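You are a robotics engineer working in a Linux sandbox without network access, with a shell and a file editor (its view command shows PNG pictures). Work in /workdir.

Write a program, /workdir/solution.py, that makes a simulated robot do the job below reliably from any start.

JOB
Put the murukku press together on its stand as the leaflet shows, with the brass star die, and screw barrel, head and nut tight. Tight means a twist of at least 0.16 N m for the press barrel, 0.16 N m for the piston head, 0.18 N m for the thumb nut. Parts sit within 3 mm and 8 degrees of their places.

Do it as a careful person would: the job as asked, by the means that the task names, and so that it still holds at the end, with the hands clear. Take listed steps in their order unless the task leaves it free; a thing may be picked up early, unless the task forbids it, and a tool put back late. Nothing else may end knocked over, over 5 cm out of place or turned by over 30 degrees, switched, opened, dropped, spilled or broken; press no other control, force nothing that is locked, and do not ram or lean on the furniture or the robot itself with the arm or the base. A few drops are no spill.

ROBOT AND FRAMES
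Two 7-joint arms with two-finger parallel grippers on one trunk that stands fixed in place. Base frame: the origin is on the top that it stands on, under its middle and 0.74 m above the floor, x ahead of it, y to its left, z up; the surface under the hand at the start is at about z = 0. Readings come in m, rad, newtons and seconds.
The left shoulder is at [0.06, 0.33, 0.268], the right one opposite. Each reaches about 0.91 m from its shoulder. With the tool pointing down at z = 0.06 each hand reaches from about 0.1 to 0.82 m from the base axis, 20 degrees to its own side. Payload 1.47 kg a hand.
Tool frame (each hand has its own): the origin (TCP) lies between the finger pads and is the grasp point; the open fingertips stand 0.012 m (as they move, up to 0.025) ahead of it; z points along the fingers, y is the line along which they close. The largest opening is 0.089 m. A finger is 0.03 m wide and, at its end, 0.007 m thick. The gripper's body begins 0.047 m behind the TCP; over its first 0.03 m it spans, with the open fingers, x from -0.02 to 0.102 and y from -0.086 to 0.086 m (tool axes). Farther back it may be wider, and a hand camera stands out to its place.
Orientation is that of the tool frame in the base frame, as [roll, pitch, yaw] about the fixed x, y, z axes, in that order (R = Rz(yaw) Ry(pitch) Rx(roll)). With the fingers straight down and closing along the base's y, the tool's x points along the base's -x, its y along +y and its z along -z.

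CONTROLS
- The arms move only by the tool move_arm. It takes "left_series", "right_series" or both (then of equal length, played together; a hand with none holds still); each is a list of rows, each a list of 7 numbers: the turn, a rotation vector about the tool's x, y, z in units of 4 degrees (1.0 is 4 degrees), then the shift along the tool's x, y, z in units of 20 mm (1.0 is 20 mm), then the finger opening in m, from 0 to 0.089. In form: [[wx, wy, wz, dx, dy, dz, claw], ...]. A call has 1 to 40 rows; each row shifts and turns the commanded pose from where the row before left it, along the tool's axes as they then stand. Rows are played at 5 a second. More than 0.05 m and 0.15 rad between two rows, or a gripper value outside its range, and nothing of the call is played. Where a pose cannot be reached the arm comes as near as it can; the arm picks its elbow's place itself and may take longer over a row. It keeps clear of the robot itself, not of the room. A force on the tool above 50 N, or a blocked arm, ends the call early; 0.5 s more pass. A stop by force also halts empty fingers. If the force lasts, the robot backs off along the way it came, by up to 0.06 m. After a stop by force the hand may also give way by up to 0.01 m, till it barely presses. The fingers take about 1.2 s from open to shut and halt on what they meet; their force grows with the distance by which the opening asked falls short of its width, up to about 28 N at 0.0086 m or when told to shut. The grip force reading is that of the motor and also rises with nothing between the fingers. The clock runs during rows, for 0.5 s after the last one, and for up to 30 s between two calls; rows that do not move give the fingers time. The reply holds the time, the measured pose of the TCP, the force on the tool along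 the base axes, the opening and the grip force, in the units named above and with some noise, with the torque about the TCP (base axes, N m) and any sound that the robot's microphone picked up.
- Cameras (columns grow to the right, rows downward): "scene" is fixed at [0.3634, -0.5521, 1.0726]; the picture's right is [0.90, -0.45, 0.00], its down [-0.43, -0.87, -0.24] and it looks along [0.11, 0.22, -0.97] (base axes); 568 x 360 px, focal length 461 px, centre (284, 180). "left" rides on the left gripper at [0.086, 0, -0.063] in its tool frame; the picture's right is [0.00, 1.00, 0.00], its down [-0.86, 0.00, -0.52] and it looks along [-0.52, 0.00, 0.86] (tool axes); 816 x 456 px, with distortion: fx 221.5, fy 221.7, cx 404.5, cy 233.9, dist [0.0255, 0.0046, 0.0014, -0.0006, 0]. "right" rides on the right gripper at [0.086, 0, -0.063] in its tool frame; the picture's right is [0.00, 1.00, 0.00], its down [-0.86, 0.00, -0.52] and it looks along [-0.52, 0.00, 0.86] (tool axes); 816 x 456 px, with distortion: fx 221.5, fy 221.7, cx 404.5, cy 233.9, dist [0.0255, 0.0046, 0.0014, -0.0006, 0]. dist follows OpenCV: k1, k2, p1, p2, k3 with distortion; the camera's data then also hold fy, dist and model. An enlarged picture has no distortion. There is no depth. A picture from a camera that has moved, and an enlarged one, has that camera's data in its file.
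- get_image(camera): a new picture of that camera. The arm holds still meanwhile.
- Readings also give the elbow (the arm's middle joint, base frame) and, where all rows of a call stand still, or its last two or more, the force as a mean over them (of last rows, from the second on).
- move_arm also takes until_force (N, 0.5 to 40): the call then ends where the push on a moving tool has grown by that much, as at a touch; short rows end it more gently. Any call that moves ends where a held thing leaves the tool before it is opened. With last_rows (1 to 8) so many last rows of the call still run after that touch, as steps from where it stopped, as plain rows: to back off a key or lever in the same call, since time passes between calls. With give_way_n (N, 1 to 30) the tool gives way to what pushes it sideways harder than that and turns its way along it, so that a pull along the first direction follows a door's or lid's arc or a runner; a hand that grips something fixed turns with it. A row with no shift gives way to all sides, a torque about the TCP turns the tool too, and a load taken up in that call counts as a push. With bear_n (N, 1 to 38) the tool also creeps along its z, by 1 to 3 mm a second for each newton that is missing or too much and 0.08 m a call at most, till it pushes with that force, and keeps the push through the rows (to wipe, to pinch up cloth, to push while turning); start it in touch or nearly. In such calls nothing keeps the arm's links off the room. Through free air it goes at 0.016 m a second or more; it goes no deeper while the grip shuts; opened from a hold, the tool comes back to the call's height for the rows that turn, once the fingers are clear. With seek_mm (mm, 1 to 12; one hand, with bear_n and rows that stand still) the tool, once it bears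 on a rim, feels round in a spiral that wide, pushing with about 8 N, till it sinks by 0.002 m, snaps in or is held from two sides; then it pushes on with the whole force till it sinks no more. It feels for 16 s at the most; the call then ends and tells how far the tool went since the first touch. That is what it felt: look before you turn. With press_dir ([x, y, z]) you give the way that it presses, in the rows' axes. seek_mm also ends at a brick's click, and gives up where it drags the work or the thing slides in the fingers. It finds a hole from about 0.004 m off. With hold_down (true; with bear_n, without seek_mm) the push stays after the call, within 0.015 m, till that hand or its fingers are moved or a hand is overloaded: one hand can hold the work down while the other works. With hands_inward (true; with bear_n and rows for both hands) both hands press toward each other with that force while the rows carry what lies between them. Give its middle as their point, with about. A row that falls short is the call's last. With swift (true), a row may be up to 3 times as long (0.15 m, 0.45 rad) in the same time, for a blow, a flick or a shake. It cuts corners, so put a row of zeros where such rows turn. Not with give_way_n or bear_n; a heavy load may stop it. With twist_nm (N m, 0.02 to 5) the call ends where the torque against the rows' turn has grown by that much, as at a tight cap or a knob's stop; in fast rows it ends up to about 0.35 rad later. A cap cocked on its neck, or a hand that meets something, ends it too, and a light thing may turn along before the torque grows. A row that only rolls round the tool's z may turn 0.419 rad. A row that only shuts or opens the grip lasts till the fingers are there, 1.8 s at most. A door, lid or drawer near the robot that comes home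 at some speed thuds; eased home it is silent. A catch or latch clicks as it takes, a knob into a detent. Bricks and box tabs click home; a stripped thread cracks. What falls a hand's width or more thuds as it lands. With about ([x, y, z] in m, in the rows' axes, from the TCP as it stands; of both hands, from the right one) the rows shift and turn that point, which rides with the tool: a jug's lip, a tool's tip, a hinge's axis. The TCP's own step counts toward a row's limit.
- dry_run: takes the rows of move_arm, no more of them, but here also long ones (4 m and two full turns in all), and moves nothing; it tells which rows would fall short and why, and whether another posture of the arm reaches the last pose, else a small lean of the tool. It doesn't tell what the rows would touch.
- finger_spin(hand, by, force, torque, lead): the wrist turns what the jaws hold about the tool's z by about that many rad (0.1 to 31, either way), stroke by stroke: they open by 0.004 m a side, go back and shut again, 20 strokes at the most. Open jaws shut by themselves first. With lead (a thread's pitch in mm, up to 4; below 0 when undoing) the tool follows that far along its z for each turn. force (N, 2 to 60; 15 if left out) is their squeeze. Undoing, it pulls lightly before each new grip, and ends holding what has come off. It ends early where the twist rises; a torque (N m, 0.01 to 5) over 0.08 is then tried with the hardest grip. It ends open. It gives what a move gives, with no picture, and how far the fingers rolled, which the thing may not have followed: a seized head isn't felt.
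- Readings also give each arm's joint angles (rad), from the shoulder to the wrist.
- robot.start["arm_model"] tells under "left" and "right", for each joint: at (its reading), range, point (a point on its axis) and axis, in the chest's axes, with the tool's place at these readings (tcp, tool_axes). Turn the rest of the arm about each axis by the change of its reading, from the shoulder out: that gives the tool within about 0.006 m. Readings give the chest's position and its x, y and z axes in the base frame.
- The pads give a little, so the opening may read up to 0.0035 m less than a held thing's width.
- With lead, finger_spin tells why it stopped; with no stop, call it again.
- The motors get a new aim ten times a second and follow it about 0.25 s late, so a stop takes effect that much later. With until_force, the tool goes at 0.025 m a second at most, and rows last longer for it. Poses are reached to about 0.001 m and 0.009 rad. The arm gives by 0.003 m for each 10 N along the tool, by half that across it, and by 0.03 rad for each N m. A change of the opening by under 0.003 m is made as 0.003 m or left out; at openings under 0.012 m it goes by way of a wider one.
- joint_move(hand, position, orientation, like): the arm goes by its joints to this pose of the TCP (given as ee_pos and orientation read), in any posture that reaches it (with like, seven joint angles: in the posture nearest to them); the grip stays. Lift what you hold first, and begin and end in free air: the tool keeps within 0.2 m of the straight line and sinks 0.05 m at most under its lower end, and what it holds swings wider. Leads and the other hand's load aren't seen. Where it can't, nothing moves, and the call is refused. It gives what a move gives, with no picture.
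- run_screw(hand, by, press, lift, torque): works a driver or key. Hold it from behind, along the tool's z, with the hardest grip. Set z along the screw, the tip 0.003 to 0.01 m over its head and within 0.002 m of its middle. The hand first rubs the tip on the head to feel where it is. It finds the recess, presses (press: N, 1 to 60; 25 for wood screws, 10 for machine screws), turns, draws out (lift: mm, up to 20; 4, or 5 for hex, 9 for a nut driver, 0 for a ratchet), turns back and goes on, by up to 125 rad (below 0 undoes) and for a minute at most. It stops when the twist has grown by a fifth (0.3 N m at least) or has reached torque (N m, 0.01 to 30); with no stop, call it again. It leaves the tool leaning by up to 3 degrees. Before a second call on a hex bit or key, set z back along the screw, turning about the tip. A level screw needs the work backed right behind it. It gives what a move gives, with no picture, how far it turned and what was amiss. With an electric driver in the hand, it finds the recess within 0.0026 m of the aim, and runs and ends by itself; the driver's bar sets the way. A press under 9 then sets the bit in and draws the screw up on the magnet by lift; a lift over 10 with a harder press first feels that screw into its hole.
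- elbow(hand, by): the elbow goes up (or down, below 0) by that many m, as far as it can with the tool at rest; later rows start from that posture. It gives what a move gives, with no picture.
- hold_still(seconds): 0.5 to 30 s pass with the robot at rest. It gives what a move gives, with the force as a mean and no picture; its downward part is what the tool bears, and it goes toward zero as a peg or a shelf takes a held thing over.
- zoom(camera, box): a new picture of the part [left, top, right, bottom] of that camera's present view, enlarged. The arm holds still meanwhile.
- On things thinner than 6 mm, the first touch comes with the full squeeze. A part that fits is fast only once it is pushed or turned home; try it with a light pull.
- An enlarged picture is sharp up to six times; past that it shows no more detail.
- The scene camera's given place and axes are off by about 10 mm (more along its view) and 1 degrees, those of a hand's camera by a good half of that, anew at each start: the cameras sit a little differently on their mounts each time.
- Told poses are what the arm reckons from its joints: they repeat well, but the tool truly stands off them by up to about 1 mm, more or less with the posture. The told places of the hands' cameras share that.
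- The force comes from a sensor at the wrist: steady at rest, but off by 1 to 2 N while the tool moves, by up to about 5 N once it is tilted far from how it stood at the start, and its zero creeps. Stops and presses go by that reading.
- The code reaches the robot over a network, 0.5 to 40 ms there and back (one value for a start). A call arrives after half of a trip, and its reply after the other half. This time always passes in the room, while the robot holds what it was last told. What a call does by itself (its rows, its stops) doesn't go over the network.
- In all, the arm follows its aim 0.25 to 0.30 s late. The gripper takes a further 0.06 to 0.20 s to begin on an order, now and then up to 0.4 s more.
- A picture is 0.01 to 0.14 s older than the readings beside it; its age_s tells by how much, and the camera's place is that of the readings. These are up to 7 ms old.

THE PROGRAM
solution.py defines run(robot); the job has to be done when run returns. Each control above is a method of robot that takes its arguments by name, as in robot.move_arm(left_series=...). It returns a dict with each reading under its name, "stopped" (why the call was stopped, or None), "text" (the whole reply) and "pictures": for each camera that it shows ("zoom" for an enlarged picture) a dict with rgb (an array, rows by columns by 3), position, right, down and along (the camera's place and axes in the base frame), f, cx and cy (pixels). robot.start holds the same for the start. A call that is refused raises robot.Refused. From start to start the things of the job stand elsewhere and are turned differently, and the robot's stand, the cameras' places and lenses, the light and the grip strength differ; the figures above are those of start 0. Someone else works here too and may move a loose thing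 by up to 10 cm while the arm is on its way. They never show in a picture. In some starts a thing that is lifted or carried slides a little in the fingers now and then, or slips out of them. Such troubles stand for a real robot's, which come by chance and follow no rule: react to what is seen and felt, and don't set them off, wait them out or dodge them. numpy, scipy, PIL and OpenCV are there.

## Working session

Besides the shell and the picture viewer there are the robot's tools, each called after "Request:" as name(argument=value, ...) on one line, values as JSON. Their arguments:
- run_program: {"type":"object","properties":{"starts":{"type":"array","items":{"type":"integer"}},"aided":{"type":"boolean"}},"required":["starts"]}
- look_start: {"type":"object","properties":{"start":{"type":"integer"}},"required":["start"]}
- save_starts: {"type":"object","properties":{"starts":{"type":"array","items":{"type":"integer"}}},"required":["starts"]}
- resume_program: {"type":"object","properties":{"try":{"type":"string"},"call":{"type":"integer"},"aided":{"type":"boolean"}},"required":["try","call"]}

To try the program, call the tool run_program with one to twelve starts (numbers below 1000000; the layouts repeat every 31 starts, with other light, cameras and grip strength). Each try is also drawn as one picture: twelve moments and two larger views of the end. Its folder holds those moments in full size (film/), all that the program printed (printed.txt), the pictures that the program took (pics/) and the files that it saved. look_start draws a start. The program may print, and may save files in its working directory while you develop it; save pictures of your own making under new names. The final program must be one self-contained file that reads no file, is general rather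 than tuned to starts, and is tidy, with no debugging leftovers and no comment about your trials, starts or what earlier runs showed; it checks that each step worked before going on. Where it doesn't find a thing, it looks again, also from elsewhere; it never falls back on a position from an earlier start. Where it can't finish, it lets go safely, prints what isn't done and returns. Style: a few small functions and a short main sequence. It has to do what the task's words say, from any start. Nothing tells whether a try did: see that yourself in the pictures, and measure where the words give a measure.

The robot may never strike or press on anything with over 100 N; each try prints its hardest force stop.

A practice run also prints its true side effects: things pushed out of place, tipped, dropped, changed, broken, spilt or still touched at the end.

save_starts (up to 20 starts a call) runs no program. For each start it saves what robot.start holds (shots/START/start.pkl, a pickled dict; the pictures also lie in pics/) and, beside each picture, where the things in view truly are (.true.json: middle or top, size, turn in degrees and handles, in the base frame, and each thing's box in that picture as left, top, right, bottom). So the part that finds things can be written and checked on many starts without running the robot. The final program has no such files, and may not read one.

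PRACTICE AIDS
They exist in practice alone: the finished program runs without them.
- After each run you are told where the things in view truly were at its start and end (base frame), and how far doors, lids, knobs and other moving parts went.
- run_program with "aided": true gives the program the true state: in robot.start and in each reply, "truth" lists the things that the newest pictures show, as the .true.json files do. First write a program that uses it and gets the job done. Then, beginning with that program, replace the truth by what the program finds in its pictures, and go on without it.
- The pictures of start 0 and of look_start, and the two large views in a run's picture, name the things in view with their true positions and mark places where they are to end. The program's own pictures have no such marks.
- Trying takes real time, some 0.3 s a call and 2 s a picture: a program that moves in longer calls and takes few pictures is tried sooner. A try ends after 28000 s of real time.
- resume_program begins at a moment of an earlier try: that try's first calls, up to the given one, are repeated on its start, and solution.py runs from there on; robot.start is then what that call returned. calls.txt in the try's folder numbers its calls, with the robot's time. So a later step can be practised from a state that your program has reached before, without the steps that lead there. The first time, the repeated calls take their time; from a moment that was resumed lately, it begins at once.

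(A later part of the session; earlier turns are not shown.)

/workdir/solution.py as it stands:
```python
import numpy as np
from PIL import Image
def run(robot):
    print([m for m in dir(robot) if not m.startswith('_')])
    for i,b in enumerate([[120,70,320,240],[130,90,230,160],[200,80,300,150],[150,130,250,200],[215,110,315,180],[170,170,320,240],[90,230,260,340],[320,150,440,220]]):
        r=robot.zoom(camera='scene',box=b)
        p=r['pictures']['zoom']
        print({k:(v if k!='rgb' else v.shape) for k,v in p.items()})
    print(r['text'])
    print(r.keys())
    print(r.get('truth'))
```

Request:
run_program(starts=[1], aided=true)

```text
start 1: the program ran to its end; ended at 0 s after 8 calls; force stops 0; side effects: none; picture: runs/004_start1/film.png
truly, at the start (base frame, m): press stand middle [0.342, 0.236, 0.011], turned 3.0 degrees; die ring middle [0.612, 0.237, 0.02], turned -133.0 degrees; star die middle [0.583, 0.345, 0.022], turned -133.0 degrees; crank middle [0.177, 0.003, 0.035], turned -127.0 degrees; washer middle [0.127, -0.087, 0.023], turned -137.0 degrees; press barrel middle [0.721, 0.255, 0.034], turned -73.0 degrees; piston head middle [0.208, -0.097, 0.04], turned 42.0 degrees; thumb nut middle [0.119, -0.163, 0.013], turned -55.0 degrees; murukku press leaflet middle [0.569, -0.046, 0.133], turned -135.0 degrees; ribbon die middle [0.528, 0.286, 0.022], turned -133.0 degrees; crank board middle [0.209, -0.086, 0.011], turned -137.0 degrees; sev die middle [0.637, 0.404, 0.022], turned -133.0 degrees; die board middle [0.619, 0.311, 0.011], turned -133.0 degrees
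truly, at the end (base frame, m): press stand middle [0.342, 0.236, 0.011], turned 3.0 degrees; die ring middle [0.612, 0.237, 0.02], turned -133.0 degrees; star die middle [0.583, 0.345, 0.022], turned -133.0 degrees; crank middle [0.177, 0.003, 0.035], turned -127.0 degrees; washer middle [0.127, -0.087, 0.023], turned -137.0 degrees; press barrel middle [0.721, 0.255, 0.034], turned -73.0 degrees; piston head middle [0.208, -0.097, 0.04], turned 42.0 degrees; thumb nut middle [0.119, -0.163, 0.013], turned -55.0 degrees; murukku press leaflet middle [0.569, -0.046, 0.133], turned -135.0 degrees; ribbon die middle [0.528, 0.286, 0.022], turned -133.0 degrees; crank board middle [0.209, -0.086, 0.011], turned -137.0 degrees; sev die middle [0.637, 0.404, 0.022], turned -133.0 degrees; die board middle [0.619, 0.311, 0.011], turned -133.0 degrees
ray([0.3614, 0.9809, 0.6409]), 'right': array([-0.9959, -0.0903,  0.    ]), 'down': array([-0.0459,  0.5066, -0.861 ]), 'along': array([ 0.0777, -0.8574, -0.5087]), 'f': 1618.5, 'cx': 640.7, 'cy': -163.6, 'age_s': 0.072, 'rgb': (360, 568, 3)}
{'position': array([0.3614, 0.9809, 0.6409]), 'right': array([-0.9959, -0.0903,  0.    ]), 'down': array([-0.0459,  0.5066, -0.861 ]), 'along': array([ 0.0777, -0.8574, -0.5087]), 'f': 2340.9, 'cx': -170.4, 'cy': 156.3, 'age_s': 0.045, 'rgb': (360, 568, 3)}
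4.73 times; it has an f, cx and cy of its own
dict_keys(['stopped', 'text', '4.73 times; it has an f, cx and cy of its own', 'truth', 'pictures'])
[{'name': 'press stand', 'centre': [0.342, 0.236, 0.011], 'size': [0.116, 0.116, 0.022], 'yaw': 3.0, 'tilt': 0, 'foot_top_z': [0.0, 0.022]}, {'name': 'die ring', 'centre': [0.612, 0.237, 0.02], 'size': [0.058, 0.058, 0.016], 'yaw': -133.0, 'tilt': 0, 'foot_top_z': [0.012, 0.028]}, {'name': 'star die', 'centre': [0.583, 0.345, 0.022], 'size': [0.049, 0.049, 0.002], 'yaw': -133.0, 'tilt': 0, 'foot_top_z': [0.021, 0.024]}, {'name': 'crank', 'centre': [0.177, 0.003, 0.035], 'size': [0.083, 0.021, 0.046], 'yaw': -127.0, 'tilt': 0, 'foot_top_z': [0.012, 0.058]}, {'name': 'washer', 'centre': [0.127, -0.087, 0.023], 'size': [0.022, 0.021, 0.003], 'yaw': -137.0, 'tilt': 0, 'foot_top_z': [0.021, 0.024]}, {'name': 'press barrel', 'centre': [0.721, 0.255, 0.034], 'size': [0.05, 0.05, 0.095], 'yaw': -73.0, 'tilt': 78, 'foot_top_z': [0.0, 0.069]}, {'name': 'piston head', 'centre': [0.208, -0.097, 0.04], 'size': [0.058, 0.058, 0.131], 'yaw': 42.0, 'tilt': 84, 'foot_top_z': [0.004, 0.076]}, {'name': 'thumb nut', 'centre': [0.119, -0.163, 0.013], 'size': [0.028, 0.028, 0.014], 'yaw': -55.0, 'tilt': 60, 'foot_top_z': [-0.005, 0.031]}, {'name': 'murukku press leaflet', 'centre': [0.569, -0.046, 0.133], 'size': [0.42, 0.193, 0.265], 'yaw': -135.0, 'tilt': 0, 'foot_top_z': [0.0, 0.265]}, {'name': 'ribbon die', 'centre': [0.528, 0.286, 0.022], 'size': [0.049, 0.049, 0.002], 'yaw': -133.0, 'tilt': 0, 'foot_top_z': [0.021, 0.024]}, {'name': 'crank board', 'centre': [0.209, -0.086, 0.011], 'size': [0.22, 0.2, 0.021], 'yaw': -137.0, 'tilt': 0, 'foot_top_z': [0.0, 0.021]}, {'name': 'sev die', 'centre': [0.637, 0.404, 0.022], 'size': [0.049, 0.049, 0.002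], 'yaw': -133.0, 'tilt': 0, 'foot_top_z': [0.021, 0.024]}, {'name': 'die board', 'centre': [0.619, 0.311, 0.011], 'size': [0.25, 0.2, 0.021], 'yaw': -133.0, 'tilt': 0, 'foot_top_z': [0.0, 0.021]}]
```

```bash
cd /workdir; ls runs/004_start1 runs/004_start1/pics; cat runs/004_start1/calls.txt; head -c 1200 runs/004_start1/printed.txt; cat > dev/mont.py <<'E'
import sys
from PIL import Image
out=sys.argv[1]; cols=int(sys.argv[2]); fs=sys.argv[3:]
ims=[Image.open(f).convert('RGB') for f in fs]
w=max(i.width for i in ims);h=max(i.height for i in ims)
rows=(len(ims)+cols-1)//cols
M=Image.new('RGB',(w*cols,h*rows))
for k,i in enumerate(ims): M.paste(i,((k%cols)*w,(k//cols)*h))
if M.width>1900: M=M.resize((1900,int(M.height*1900/M.width)),Image.LANCZOS)
M.save(out)
E
python3 dev/mont.py dev/a.png 3 runs/004_start1/pics/*zoom*.png
```

```text
runs/004_start1:
calls.txt
film
film.png
pics
printed.txt
solution.py

runs/004_start1/pics:
000_left.json
000_left.png
000_right.json
000_right.png
000_scene.json
000_scene.png
001_zoom.json
001_zoom.png
002_zoom.json
002_zoom.png
003_zoom.json
003_zoom.png
004_zoom.json
004_zoom.png
005_zoom.json
005_zoom.png
006_zoom.json
006_zoom.png
007_zoom.json
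007_zoom.png
008_zoom.json
008_zoom.png
1 0.1 s zoom
2 0.1 s zoom
3 0.1 s zoom
4 0.2 s zoom
5 0.2 s zoom
6 0.3 s zoom
7 0.3 s zoom
8 0.4 s zoom
['Refused', 'start']
{'position': array([0.3614, 0.9809, 0.6409]), 'right': array([-0.9959, -0.0903,  0.    ]), 'down': array([-0.0459,  0.5066, -0.861 ]), 'along': array([ 0.0777, -0.8574, -0.5087]), 'f': 1047.3, 'cx': 419.5, 'cy': 232.9, 'age_s': 0.047, 'rgb': (360, 568, 3)}
{'position': array([0.3614, 0.9809, 0.6409]), 'right': array([-0.9959, -0.0903,  0.    ]), 'down': array([-0.0459,  0.5066, -0.861 ]), 'along': array([ 0.0777, -0.8574, -0.5087]), 'f': 2543.4, 'cx': 818.9, 'cy': 462.9, 'age_s': 0.097, 'rgb': (360, 568, 3)}
{'position': array([0.3614, 0.9809, 0.6409]), 'right': array([-0.9959, -0.0903,  0.    ]), 'down': array([-0.0459,  0.5066, -0.861 ]), 'along': array([ 0.0777, -0.8574, -0.5087]), 'f': 2543.4, 'cx': 458.9, 'cy': 514.3, 'age_s': 0.081, 'rgb': (360, 568, 3)}
{'position': array([0.3614, 0.9809, 0.6409]), 'right': array([-0.9959, -0.0903,  0.    ]), 'down': array([-0.0459,  0.5066, -0.861 ]), 'along': array([ 0.0777, -0.8574, -0.5087]), 'f': 2543.4, 'cx': 716.0, 'cy': 257.1, 'age_s': 0.054, 'rgb': (360, 568, 3)}
{'position': array([0.3614, 0.9809, 0.6409]), 'right': array([-0.9959, -0.0903,  0.    ]), 'down': array([-0.0459,  0.5066, -0.861 ]), 'along': array([
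```

View /workdir/dev/a.png

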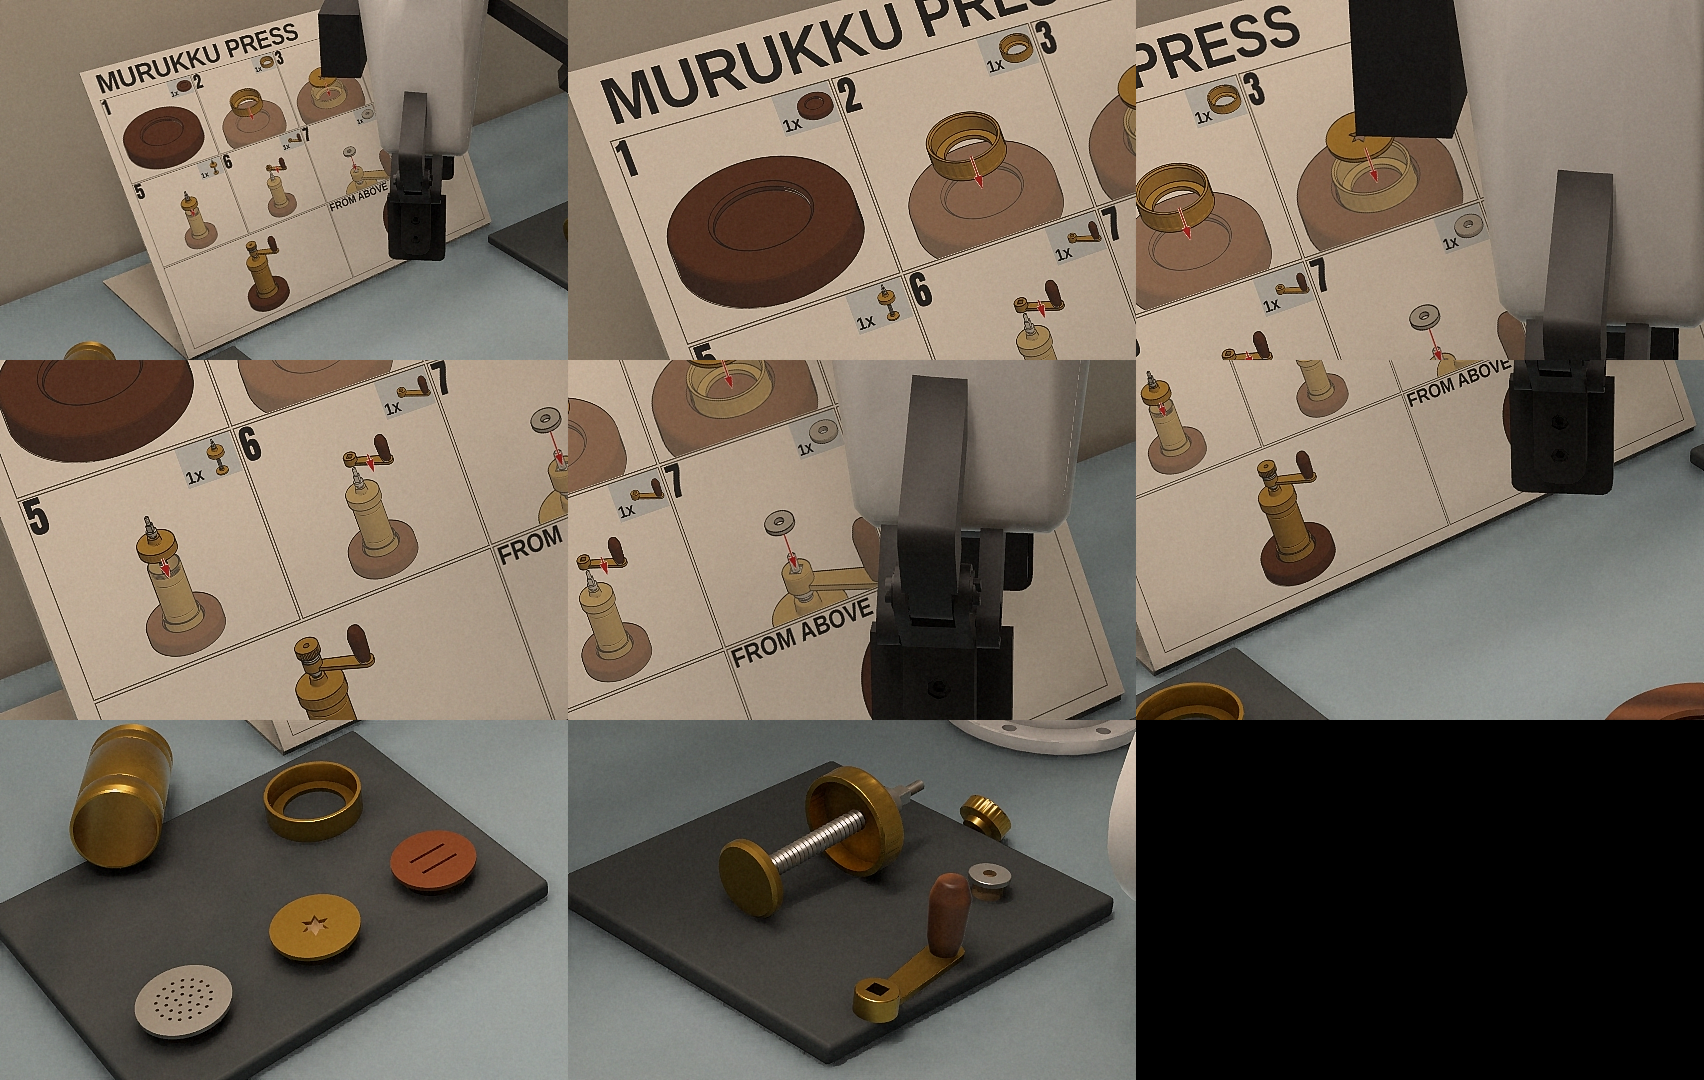

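```bash
cd /workdir; cat > dev/base0.py <<'E'
import time
import numpy as np
from scipy.spatial.transform import Rotation as Rot
def down(yaw=0.0):
    return Rot.from_euler('z',yaw).as_matrix()@np.diag([-1.,1,-1])
class Arm:
    def __init__(s,robot,side):
        s.robot,s.side=robot,side
        s.take(robot.start); s.claw=0.089 if s.width>0.085 else 0.0
    def take(s,r):
        s.r=r
        s.p=np.array(r[s.side+'_ee_pos']); s.R=Rot.from_euler('xyz',r[s.side+'_orientation']).as_matrix()
        s.width=r[s.side+'_gripper_width']; s.f=np.array(r[s.side+'_ft_force']); s.tq=np.array(r[s.side+'_torque']); s.q=np.array(r[s.side+'_joint angles'])
        return r
    def rows(s,way,step=0.04,turn=0.13):
        p,R=s.p,s.R; out=[]
        for p1,R1 in way:
            p1=np.array(p1,float)
            w=Rot.from_matrix(R.T@R1).as_rotvec()
            n=max(1,int(np.ceil(max(np.linalg.norm(p1-p)/step,np.linalg.norm(w)/turn))))
            d=(p1-p)/n
            for i in range(n):
                out.append([*(np.degrees(w/n)/4),*(R.T@d/0.02),s.claw])
                R=R@Rot.from_rotvec(w/n).as_matrix()
            p=p1
        return [[float(x) for x in r] for r in out]
    def play(s,rows,**k):
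        for i in range(0,len(rows),40):
            t=time.time()
            r=s.take(s.robot.move_arm(**{s.side+'_series':rows[i:i+40]},**k))
            print('  [%s %d rows %.1fs] t=%s p=%s f=%s tq=%s w=%s stop=%s'%(s.side,len(rows),time.time()-t,r['time'],s.p,s.f,s.tq,s.width,r['stopped']))
            if r['stopped']: break
        return r
    def go(s,p,R=None,step=0.04,**k):
        return s.play(s.rows([(p,s.R if R is None else R)],step),**k)
    def grip(s,w):
        s.claw=w
        return s.play([[0,0,0,0,0,0,w]]*1)
    def zoom(s,P,rad):
        pic=s.robot.get_image(camera=s.side)['pictures'][s.side]
        d=np.array(P)-pic['position']; z=d@pic['along']
        u=pic['cx']+pic['f']*(d@pic['right'])/z; v=pic['cy']+pic['f']*(d@pic['down'])/z
        h=max(pic['f']*rad/z,38); w=h*816/456
        return s.robot.zoom(camera=s.side,box=[int(u-w),int(v-h),int(u+w),int(v+h)])
def truth(r):
    return {t['name']:t for t in r['truth']}
E
cat dev/base0.py > solution.py; cat >> solution.py <<'E'
def run(robot):
    L,R=Arm(robot,'left'),Arm(robot,'right')
    T=truth(robot.start)
    for b in [[60,20,300,170],[130,20,230,85],[200,10,300,75],[200,50,300,115],[130,70,230,135],[190,80,290,145]]:
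        t=time.time(); robot.zoom(camera='scene',box=b); print(time.time()-t)
    r=L.go([0.40,0.48,0.2],down(0))
    print(r['text']); print(r.keys(), r['pictures'].keys())
    for n in ['press barrel','die ring','star die']:
        r=L.zoom(T[n]['centre'],0.05); print(r['text'],{k:v for k,v in r['pictures']['zoom'].items() if k!='rgb'})
    L.go([0.30,0.22,0.15],down(0))
    L.zoom(T['press stand']['centre'],0.06)
    R.go([0.38,-0.1,0.2],down(0))
    for n in ['piston head','crank','washer','thumb nut']:
        R.zoom(T[n]['centre'],0.06 if n[0] in 'pc' else 0.02)
    print(robot.dry_run(right_series=[[0,0,0,0,40,0,0.08],[0,0,0,0,-40,0,0.08]]))
E
```

```text
(no output)
```

Request:
run_program(starts=[18], aided=true)

```text
start 18: the program ran to its end; ended at 5 s after 26 calls; force stops 0; side effects: none; picture: runs/005_start18/film.png
truly, at the start (base frame, m): press stand middle [0.296, 0.214, 0.011], turned -162.0 degrees; die ring middle [0.459, 0.483, 0.02], turned -139.0 degrees; star die middle [0.31, 0.473, 0.022], turned -91.0 degrees; crank middle [0.305, -0.053, 0.035], turned -29.0 degrees; washer middle [0.299, -0.189, 0.023], turned -95.0 degrees; press barrel middle [0.435, 0.567, 0.037], turned -159.0 degrees; piston head middle [0.44, -0.029, 0.038], turned 97.0 degrees; thumb nut middle [0.368, -0.242, 0.019], turned 13.0 degrees; die board middle [0.36, 0.473, 0.011], turned -91.0 degrees; sev die middle [0.311, 0.553, 0.022], turned -91.0 degrees; ribbon die middle [0.31, 0.393, 0.022], turned -91.0 degrees; murukku press leaflet middle [0.587, 0.158, 0.133], turned -91.0 degrees; crank board middle [0.358, -0.134, 0.011], turned -95.0 degrees
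truly, at the end (base frame, m): press stand middle [0.296, 0.214, 0.011], turned -162.0 degrees; die ring middle [0.459, 0.483, 0.02], turned -139.0 degrees; star die middle [0.31, 0.473, 0.022], turned -91.0 degrees; crank middle [0.305, -0.053, 0.035], turned -29.0 degrees; washer middle [0.299, -0.189, 0.023], turned -95.0 degrees; press barrel middle [0.435, 0.567, 0.037], turned -159.0 degrees; piston head middle [0.44, -0.029, 0.038], turned 97.0 degrees; thumb nut middle [0.368, -0.242, 0.019], turned 13.0 degrees; crank board middle [0.358, -0.134, 0.011], turned -95.0 degrees; ribbon die middle [0.31, 0.393, 0.022], turned -91.0 degrees; murukku press leaflet middle [0.587, 0.158, 0.133], turned -91.0 degrees; die board middle [0.36, 0.473, 0.011], turned -91.0 degrees; sev die middle [0.311, 0.553, 0.022], turned -91.0 degrees
, 'f': 944.1, 'cx': 441.0, 'cy': 803.1, 'age_s': 0.101}
  [left 8 rows 1.1s] t=3.6 p=[0.3003 0.2209 0.1491] f=[0.3 0.  0.2] tq=[0.   0.04 0.  ] w=0.0889 stop=None
  [right 5 rows 0.7s] t=5.2 p=[ 0.38   -0.1001  0.2005] f=[ 0.3 -0.1  0.2] tq=[0.   0.05 0.  ] w=0.0889 stop=None
{'stopped': None, 'text': 'right hand would fall short: row 1, 2 (row 1: the arm would meet the other arm; short by 0.49 m and 0.0 rad; another posture of the arm reaches the last pose)', 'right hand would fall short': 'row 1, 2 (row 1: the arm would meet the other arm; short by 0.49 m and 0.0 rad; another posture of the arm reaches the last pose)', 'truth': [{'name': 'press stand', 'centre': [0.296, 0.214, 0.011], 'size': [0.116, 0.116, 0.022], 'yaw': -162.0, 'tilt': 0, 'foot_top_z': [0.0, 0.022]}, {'name': 'die ring', 'centre': [0.459, 0.483, 0.02], 'size': [0.058, 0.058, 0.016], 'yaw': -139.0, 'tilt': 0, 'foot_top_z': [0.012, 0.028]}, {'name': 'star die', 'centre':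 [0.31, 0.473, 0.022], 'size': [0.049, 0.049, 0.002], 'yaw': -91.0, 'tilt': 0, 'foot_top_z': [0.021, 0.024]}, {'name': 'crank', 'centre': [0.305, -0.053, 0.035], 'size': [0.083, 0.021, 0.046], 'yaw': -29.0, 'tilt': 0, 'foot_top_z': [0.012, 0.058]}, {'name': 'washer', 'centre': [0.299, -0.189, 0.023], 'size': [0.022, 0.021, 0.003], 'yaw': -95.0, 'tilt': 0, 'foot_top_z': [0.021, 0.024]}, {'name': 'press barrel', 'centre': [0.435, 0.567, 0.037], 'size': [0.05, 0.05, 0.095], 'yaw': -159.0, 'tilt': 90, 'foot_top_z': [0.012, 0.062]}, {'name': 'piston head', 'centre': [0.44, -0.029, 0.038], 'size': [0.058, 0.058, 0.131], 'yaw': 97.0, 'tilt': 74, 'foot_top_z': [-0.008, 0.084]}, {'name': 'thumb nut', 'centre': [0.368, -0.242, 0.019], 'size': [0.028, 0.028, 0.014], 'yaw': 13.0, 'tilt': 0, 'foot_top_z': [0.012, 0.026]}, {'name': 'crank board', 'centre': [0.358, -0.134, 0.011], 'size': [0.22, 0.2, 0.021], 'yaw': -95.0, 'tilt': 0, 'foot_top_z': [0.0, 0.021]}, {'name': 'ribbon die', 'centre': [0.31, 0.393, 0.022], 'size': [0.049, 0.049, 0.002], 'yaw': -91.0, 'tilt': 0, 'foot_top_z': [0.021, 0.024]}, {'name': 'murukku press leaflet', 'centre': [0.587, 0.158, 0.133], 'size': [0.42, 0.193, 0.265], 'yaw': -91.0, 'tilt': 0, 'foot_top_z': [0.0, 0.265]}, {'name': 'die board', 'centre': [0.36, 0.473, 0.011], 'size': [0.25, 0.2, 0.021], 'yaw': -91.0, 'tilt': 0, 'foot_top_z': [0.0, 0.021]}, {'name': 'sev die', 'centre': [0.311, 0.553, 0.022], 'size': [0.049, 0.049, 0.002], 'yaw': -91.0, 'tilt': 0, 'foot_top_z': [0.021, 0.024]}], 'pictures': {}}
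```

```bash
cd /workdir; D=runs/005_start18; ls $D/pics | grep png | tr '\n' ' '; cut -c1-260 $D/printed.txt | head -40; python3 dev/mont.py dev/a.png 3 $D/pics/00[1-6]_zoom.png;  python3 dev/mont.py dev/b.png 2 $(ls $D/pics/*_zoom.png | tail -8)
```

```text
000_left.png 000_right.png 000_scene.png 001_zoom.png 002_zoom.png 003_zoom.png 004_zoom.png 005_zoom.png 006_zoom.png 008_left.png 009_zoom.png 010_left.png 011_zoom.png 012_left.png 013_zoom.png 015_left.png 016_zoom.png 019_right.png 020_zoom.png 021_right.png 022_zoom.png 023_right.png 024_zoom.png 025_right.png 026_zoom.png 0.4870162010192871
0.31318044662475586
0.26988697052001953
0.26867175102233887
0.2549731731414795
0.2564201354980469
  [left 3 rows 0.5s] t=1.2 p=[0.3994 0.48   0.2001] f=[ 0.1  0.1 -0.1] tq=[-0.02  0.02  0.01] w=0.0889 stop=None
time: 1.2
left_ee_pos: [0.3994, 0.48, 0.2001]
left_orientation: [3.142, -0.002, 3.142]
left_ft_force: [0.1, 0.1, -0.1]
left_torque: [-0.02, 0.02, 0.01]
left_gripper_width: 0.0889
left_gripper_force: 0.0
left_joint angles: [-0.789, -0.318, 0.351, 2.428, 0.126, 1.018, 2.62]
left_elbow: [0.0409, 0.286, 0.562]
right_ee_pos: [0.4626, -0.0165, 0.3407]
right_orientation: [-3.141, 0.0, -3.142]
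right_ft_force: [0.1, 0.0, -0.1]
right_torque: [0.0, 0.01, 0.0]
right_gripper_width: 0.0889
right_gripper_force: 0.0
right_joint angles: [0.482, 0.113, 0.195, 1.585, -0.023, 1.445, -2.463]
right_elbow: [0.13, -0.2821, 0.5529]
left joints allow a turn about the tool's z of: [5.934, -0.524]
chest position: [0.0001, 0.0001, 0.2679]
chest axes: [[1.0, 0.0, 0.0], [0.0, 1.0, 0.0], [0.0, 0.0, 1.0]]
dict_keys(['stopped', 'text', 'time', 'left_ee_pos', 'left_orientation', 'left_ft_force', 'left_torque', 'left_gripper_width', 'left_gripper_force', 'left_joint angles', 'left_elbow', 'right_ee_pos', 'right_orientation', 'right_ft_force', 'right_torque', 'righ
5.27 times; it has an f, cx and cy of its own {'position': array([0.3126, 0.4799, 0.2637]), 'right': array([-4.e-04,  1.e+00,  1.e-04]), 'down': array([8.567e-01, 3.000e-04, 5.158e-01]), 'along': array([ 5.158e-01,  3.000e-04, -8.567e-01]), 'f': 1167.8, 'cx': 
5.81 times; it has an f, cx and cy of its own {'position': array([0.3126, 0.4799, 0.2638]), 'right': array([-4.e-04,  1.e+00,  3.e-04]), 'down': array([8.565e-01, 2.000e-04, 5.162e-01]), 'along': array([ 5.162e-01,  4.000e-04, -8.565e-01]), 'f': 1286.2, 'cx': 
4.26 times; it has an f, cx and cy of its own {'position': array([0.3126, 0.4799, 0.2638]), 'right': array([-4.e-04,  1.e+00,  5.e-04]), 'down': array([0.8562, 0.    , 0.5166]), 'along': array([ 5.166e-01,  7.000e-04, -8.562e-01]), 'f': 944.1, 'cx': 441.0, 'cy
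  [left 8 rows 1.1s] t=3.6 p=[0.3003 0.2209 0.1491] f=[0.3 0.  0.2] tq=[0.   0.04 0.  ] w=0.0889 stop=None
  [right 5 rows 0.7s] t=5.2 p=[ 0.38   -0.1001  0.2005] f=[ 0.3 -0.1  0.2] tq=[0.   0.05 0.  ] w=0.0889 stop=None
{'stopped': None, 'text': 'right hand would fall short: row 1, 2 (row 1: the arm would meet the other arm; short by 0.49 m and 0.0 rad; another posture of the arm reaches the last pose)', 'right hand would fall short': 'row 1, 2 (row 1: the arm would meet the 
```

View /workdir/dev/a.png

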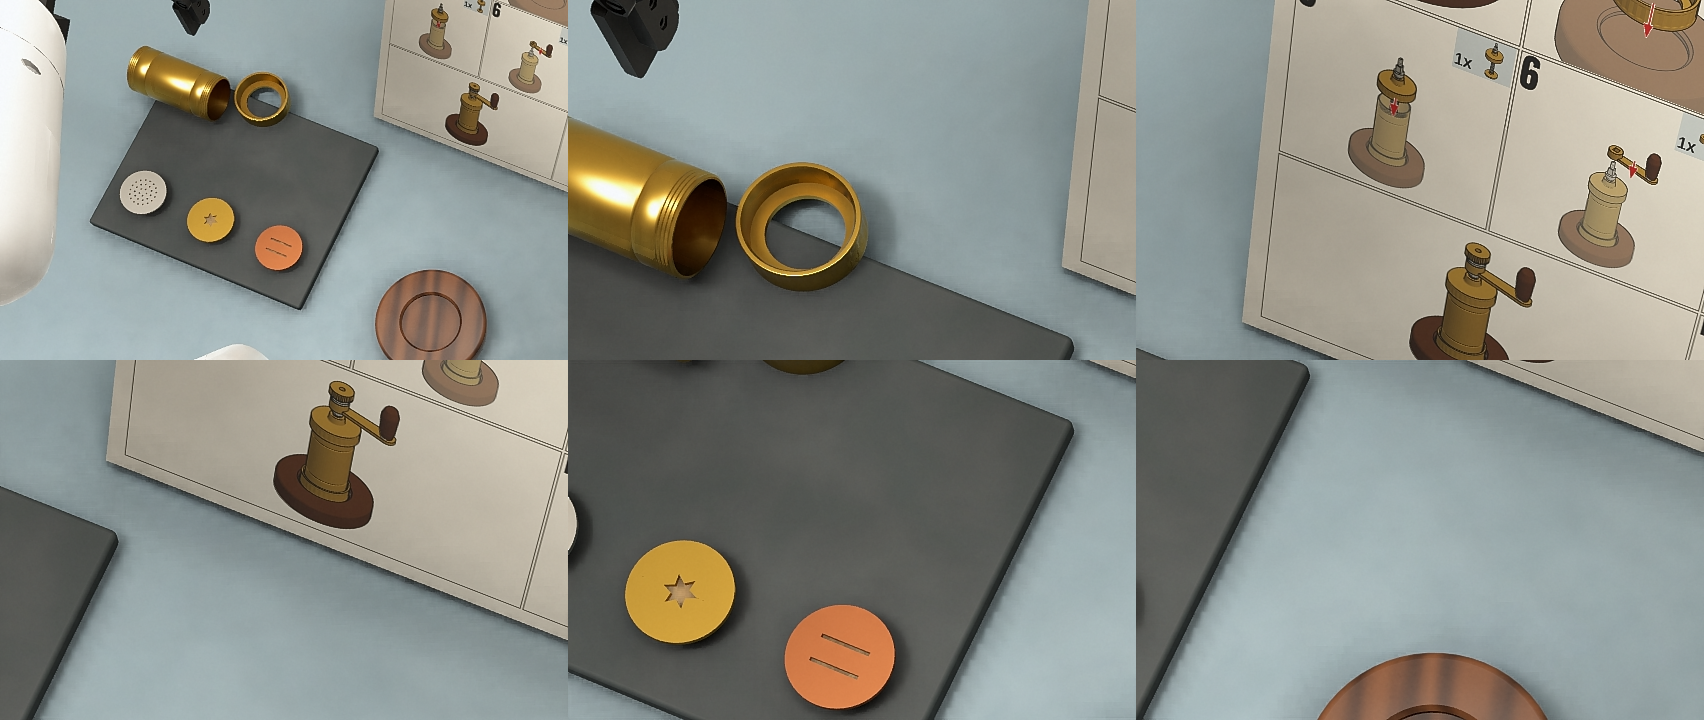

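View /workdir/dev/b.png

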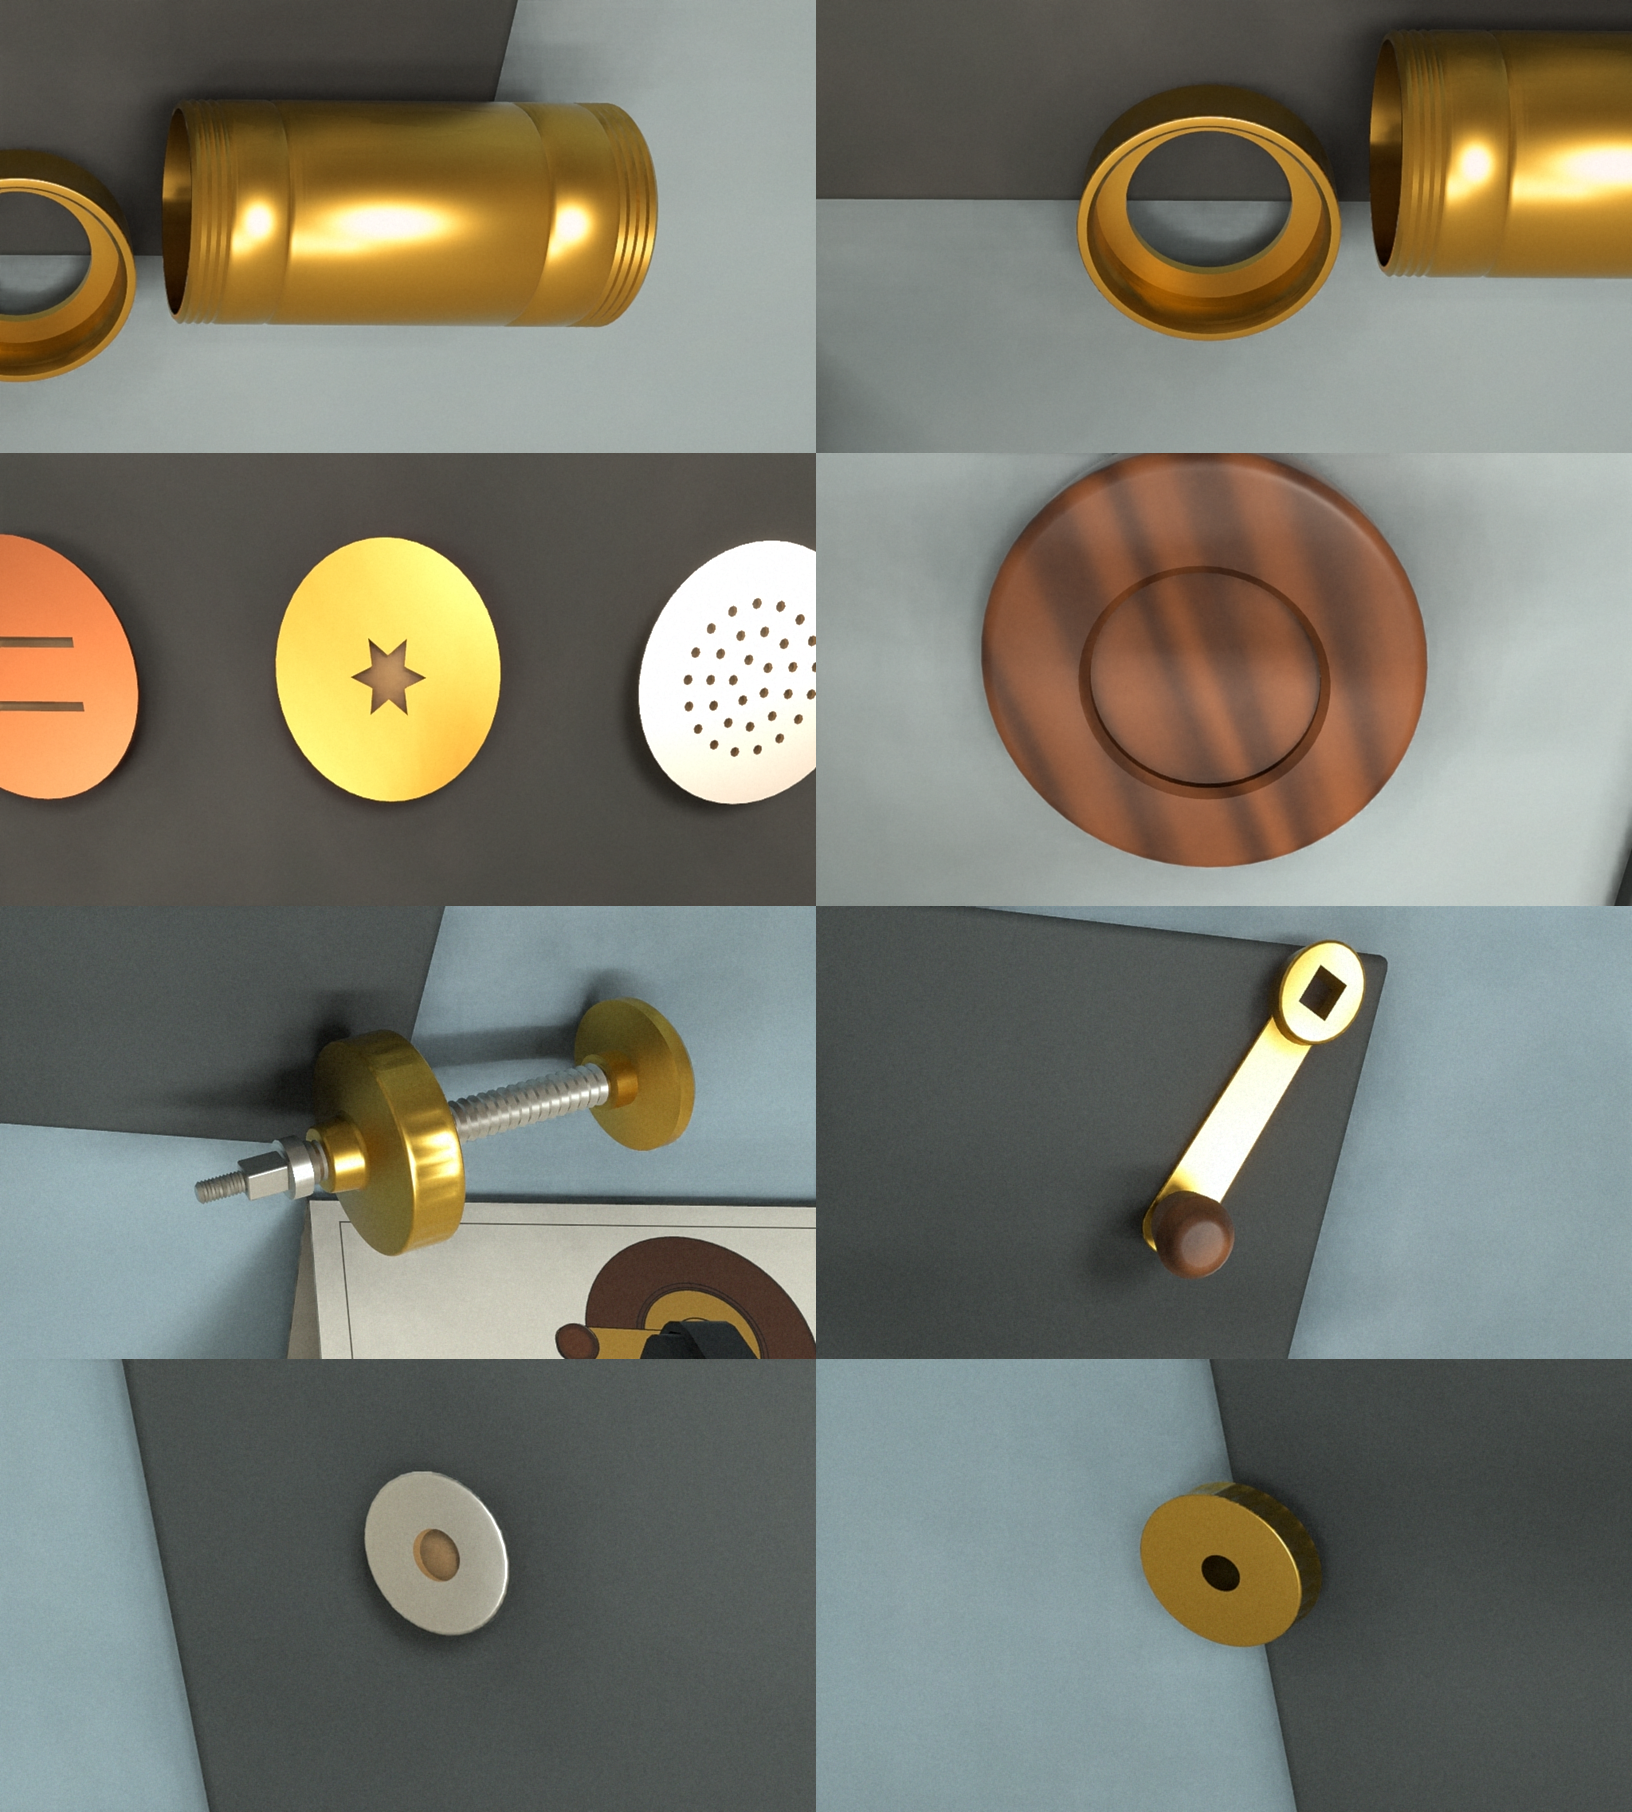

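```bash
cd /workdir; cat >> dev/base0.py <<'E'
import builtins
_log=open('log.txt','w')
def print(*a):
    builtins.print(*a,file=_log); _log.flush()
def show(r,names):
    T=truth(r)
    for n in names:
        if n in T: print('   TRUTH',n,T[n]['centre'],T[n]['yaw'],T[n]['tilt'],T[n]['foot_top_z'])
def szoom(robot,P,rad,cam='scene'):
    pic=robot.get_image(camera=cam)['pictures'][cam]
    d=np.array(P)-pic['position']; z=d@pic['along']
    u=pic['cx']+pic['f']*(d@pic['right'])/z; v=pic['cy']+pic['f']*(d@pic['down'])/z
    H,W=pic['rgb'].shape[:2]
    h=max(pic['f']*rad/z,H/12); w=h*W/H
    u=min(max(u,w),W-w); v=min(max(v,h),H-h)
    return robot.zoom(camera=cam,box=[int(u-w),int(v-h),int(u+w),int(v+h)])
def extra(r): print('   >>',[l for l in r['text'].split('\n') if not l.startswith(('left_','right_','chest','time'))])
E
cat dev/base0.py > solution.py; cat >> solution.py <<'E'
def run(robot):
    L,R=Arm(robot,'left'),Arm(robot,'right')
    T=truth(robot.start)
    R.go([0.36,-0.15,0.3],down(0))
    for z,y in [(0.19,0.06),(0.19,0.25),(0.1,0.06),(0.1,0.25),(0.05,0.06)]:
        szoom(robot,[0.49+z*0.4,y,z],0.07)
    S=np.array(T['press stand']['centre']); c=np.array(T['die ring']['centre'])
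    Y=down(-np.pi/2)
    L.go([c[0],c[1],0.12],Y); L.claw=0.075
    L.go([c[0],c[1],0.036]); L.grip(0.0); L.grip(0.0)
    print(L.r['left_gripper_force'])
    L.go([c[0],c[1],0.1]); show(L.zoom(L.p,0.04),['die ring'])
    L.go([S[0],S[1],0.06]); show(L.zoom(L.p,0.06),['die ring','press stand'])
    r=L.go([S[0],S[1],0.025],step=0.002,until_force=4); extra(r)
    show(L.zoom(L.p,0.06),['die ring','press stand'])
    for k in range(4):
        r=L.play([[0,0,2,0,0,0,0]]*2+[[0,0,0,0,0,0,0]]*2); show(szoom(robot,S,0.06),['die ring','press stand'])
    L.grip(0.075); L.go([S[0],S[1],0.1]); show(L.zoom(S,0.06),['die ring','press stand'])
    c=np.array(T['star die']['centre'])
    L.claw=0.065
    L.go([c[0],c[1],0.1],Y); L.go([c[0],c[1],0.040]); L.zoom(c,0.05); L.grip(0.04); L.grip(0.04)
    L.go([c[0],c[1],0.1]); show(L.zoom(L.p,0.04),['star die'])
    L.go([S[0],S[1],0.07]); r=L.go([S[0],S[1],0.03],step=0.002,until_force=3); extra(r)
    show(szoom(robot,S,0.05),['star die'])
    L.zoom(S,0.05)
    L.grip(0.055);L.grip(0.055);L.go([S[0],S[1],0.1]); show(L.zoom(S,0.06),['die ring','press stand','star die'])
E
```

```text
(no output)
```

Request:
run_program(starts=[18], aided=true)

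```text
start 18: the program crashed; ended at 12 s after 21 calls; force stops 0; side effects: press ring is still touched; picture: runs/006_start18/film.png
truly, at the start (base frame, m): press stand middle [0.296, 0.214, 0.011], turned -162.0 degrees; die ring middle [0.459, 0.483, 0.02], turned -139.0 degrees; star die middle [0.31, 0.473, 0.022], turned -91.0 degrees; crank middle [0.305, -0.053, 0.035], turned -29.0 degrees; washer middle [0.299, -0.189, 0.023], turned -95.0 degrees; press barrel middle [0.435, 0.567, 0.037], turned -159.0 degrees; piston head middle [0.44, -0.029, 0.038], turned 97.0 degrees; thumb nut middle [0.368, -0.242, 0.019], turned 13.0 degrees; die board middle [0.36, 0.473, 0.011], turned -91.0 degrees; sev die middle [0.311, 0.553, 0.022], turned -91.0 degrees; ribbon die middle [0.31, 0.393, 0.022], turned -91.0 degrees; murukku press leaflet middle [0.587, 0.158, 0.133], turned -91.0 degrees; crank board middle [0.358, -0.134, 0.011], turned -95.0 degrees
truly, at the end (base frame, m): press stand middle [0.296, 0.214, 0.011], turned -162.0 degrees; die ring middle [0.295, 0.217, 0.043], turned -142.0 degrees; star die middle [0.31, 0.473, 0.022], turned -91.0 degrees; crank middle [0.305, -0.053, 0.035], turned -29.0 degrees; washer middle [0.299, -0.189, 0.023], turned -95.0 degrees; press barrel middle [0.431, 0.567, 0.037], turned 179.0 degrees; piston head middle [0.44, -0.029, 0.038], turned 97.0 degrees; thumb nut middle [0.368, -0.242, 0.019], turned 13.0 degrees; ribbon die middle [0.31, 0.393, 0.022], turned -91.0 degrees; die board middle [0.36, 0.473, 0.011], turned -91.0 degrees; murukku press leaflet middle [0.587, 0.158, 0.133], turned -91.0 degrees; crank board middle [0.358, -0.134, 0.011], turned -95.0 degrees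; sev die middle [0.311, 0.553, 0.022], turned -91.0 degrees
Traceback (most recent call last):
  File "solution.py", line 76, in run
    L.go([S[0],S[1],0.06]); show(L.zoom(L.p,0.06),['die ring','press stand'])
                                 ~~~~~~^^^^^^^^^^
  File "solution.py", line 44, in zoom
    return s.robot.zoom(camera=s.side,box=[int(u-w),int(v-h),int(u+w),int(v+h)])
           ~~~~~~~~~~~~^^^^^^^^^^^^^^^^^^^^^^^^^^^^^^^^^^^^^^^^^^^^^^^^^^^^^^^^^
Refused: 459 is not a number from 0 to 456
```

```bash
cd /workdir; python3 - <<'E'
import re
for f in ['dev/base0.py','solution.py']:
    s=open(f).read()
    a=s.index("        pic=s.robot.get_image(camera=s.side)"); b=s.index("def truth")
    s=s[:a]+"        return szoom(s.robot,P,rad,s.side)\n"+s[b:]
    s=s.replace("h=max(pic['f']*rad/z,H/12)","h=min(max(pic['f']*rad/z,H/12),H/2)")
    open(f,'w').write(s)
E
```

```text
(no output)
```

Request:
run_program(starts=[18], aided=true)

```text
start 18: the program ran to its end; ended at 43 s after 60 calls; force stops 0; side effects: none; picture: runs/007_start18/film.png
truly, at the start (base frame, m): press stand middle [0.296, 0.214, 0.011], turned -162.0 degrees; die ring middle [0.459, 0.483, 0.02], turned -139.0 degrees; star die middle [0.31, 0.473, 0.022], turned -91.0 degrees; crank middle [0.305, -0.053, 0.035], turned -29.0 degrees; washer middle [0.299, -0.189, 0.023], turned -95.0 degrees; press barrel middle [0.435, 0.567, 0.037], turned -159.0 degrees; piston head middle [0.44, -0.029, 0.038], turned 97.0 degrees; thumb nut middle [0.368, -0.242, 0.019], turned 13.0 degrees; die board middle [0.36, 0.473, 0.011], turned -91.0 degrees; sev die middle [0.311, 0.553, 0.022], turned -91.0 degrees; ribbon die middle [0.31, 0.393, 0.022], turned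 -91.0 degrees; murukku press leaflet middle [0.587, 0.158, 0.133], turned -91.0 degrees; crank board middle [0.358, -0.134, 0.011], turned -95.0 degrees
truly, at the end (base frame, m): press stand middle [0.296, 0.214, 0.011], turned -162.0 degrees; die ring middle [0.396, 0.378, 0.02], turned -146.0 degrees; star die middle [0.296, 0.214, 0.018], turned -91.0 degrees; crank middle [0.305, -0.053, 0.035], turned -29.0 degrees; washer middle [0.299, -0.189, 0.023], turned -95.0 degrees; press barrel middle [0.431, 0.567, 0.037], turned 179.0 degrees; piston head middle [0.44, -0.029, 0.038], turned 97.0 degrees; thumb nut middle [0.368, -0.242, 0.019], turned 13.0 degrees; ribbon die middle [0.31, 0.393, 0.022], turned -91.0 degrees; die board middle [0.36, 0.473, 0.011], turned -91.0 degrees; murukku press leaflet middle [0.587, 0.158, 0.133], turned -91.0 degrees; crank board middle [0.358, -0.134, 0.011], turned -95.0 degrees; sev die middle [0.311, 0.553, 0.022], turned -91.0 degrees
```

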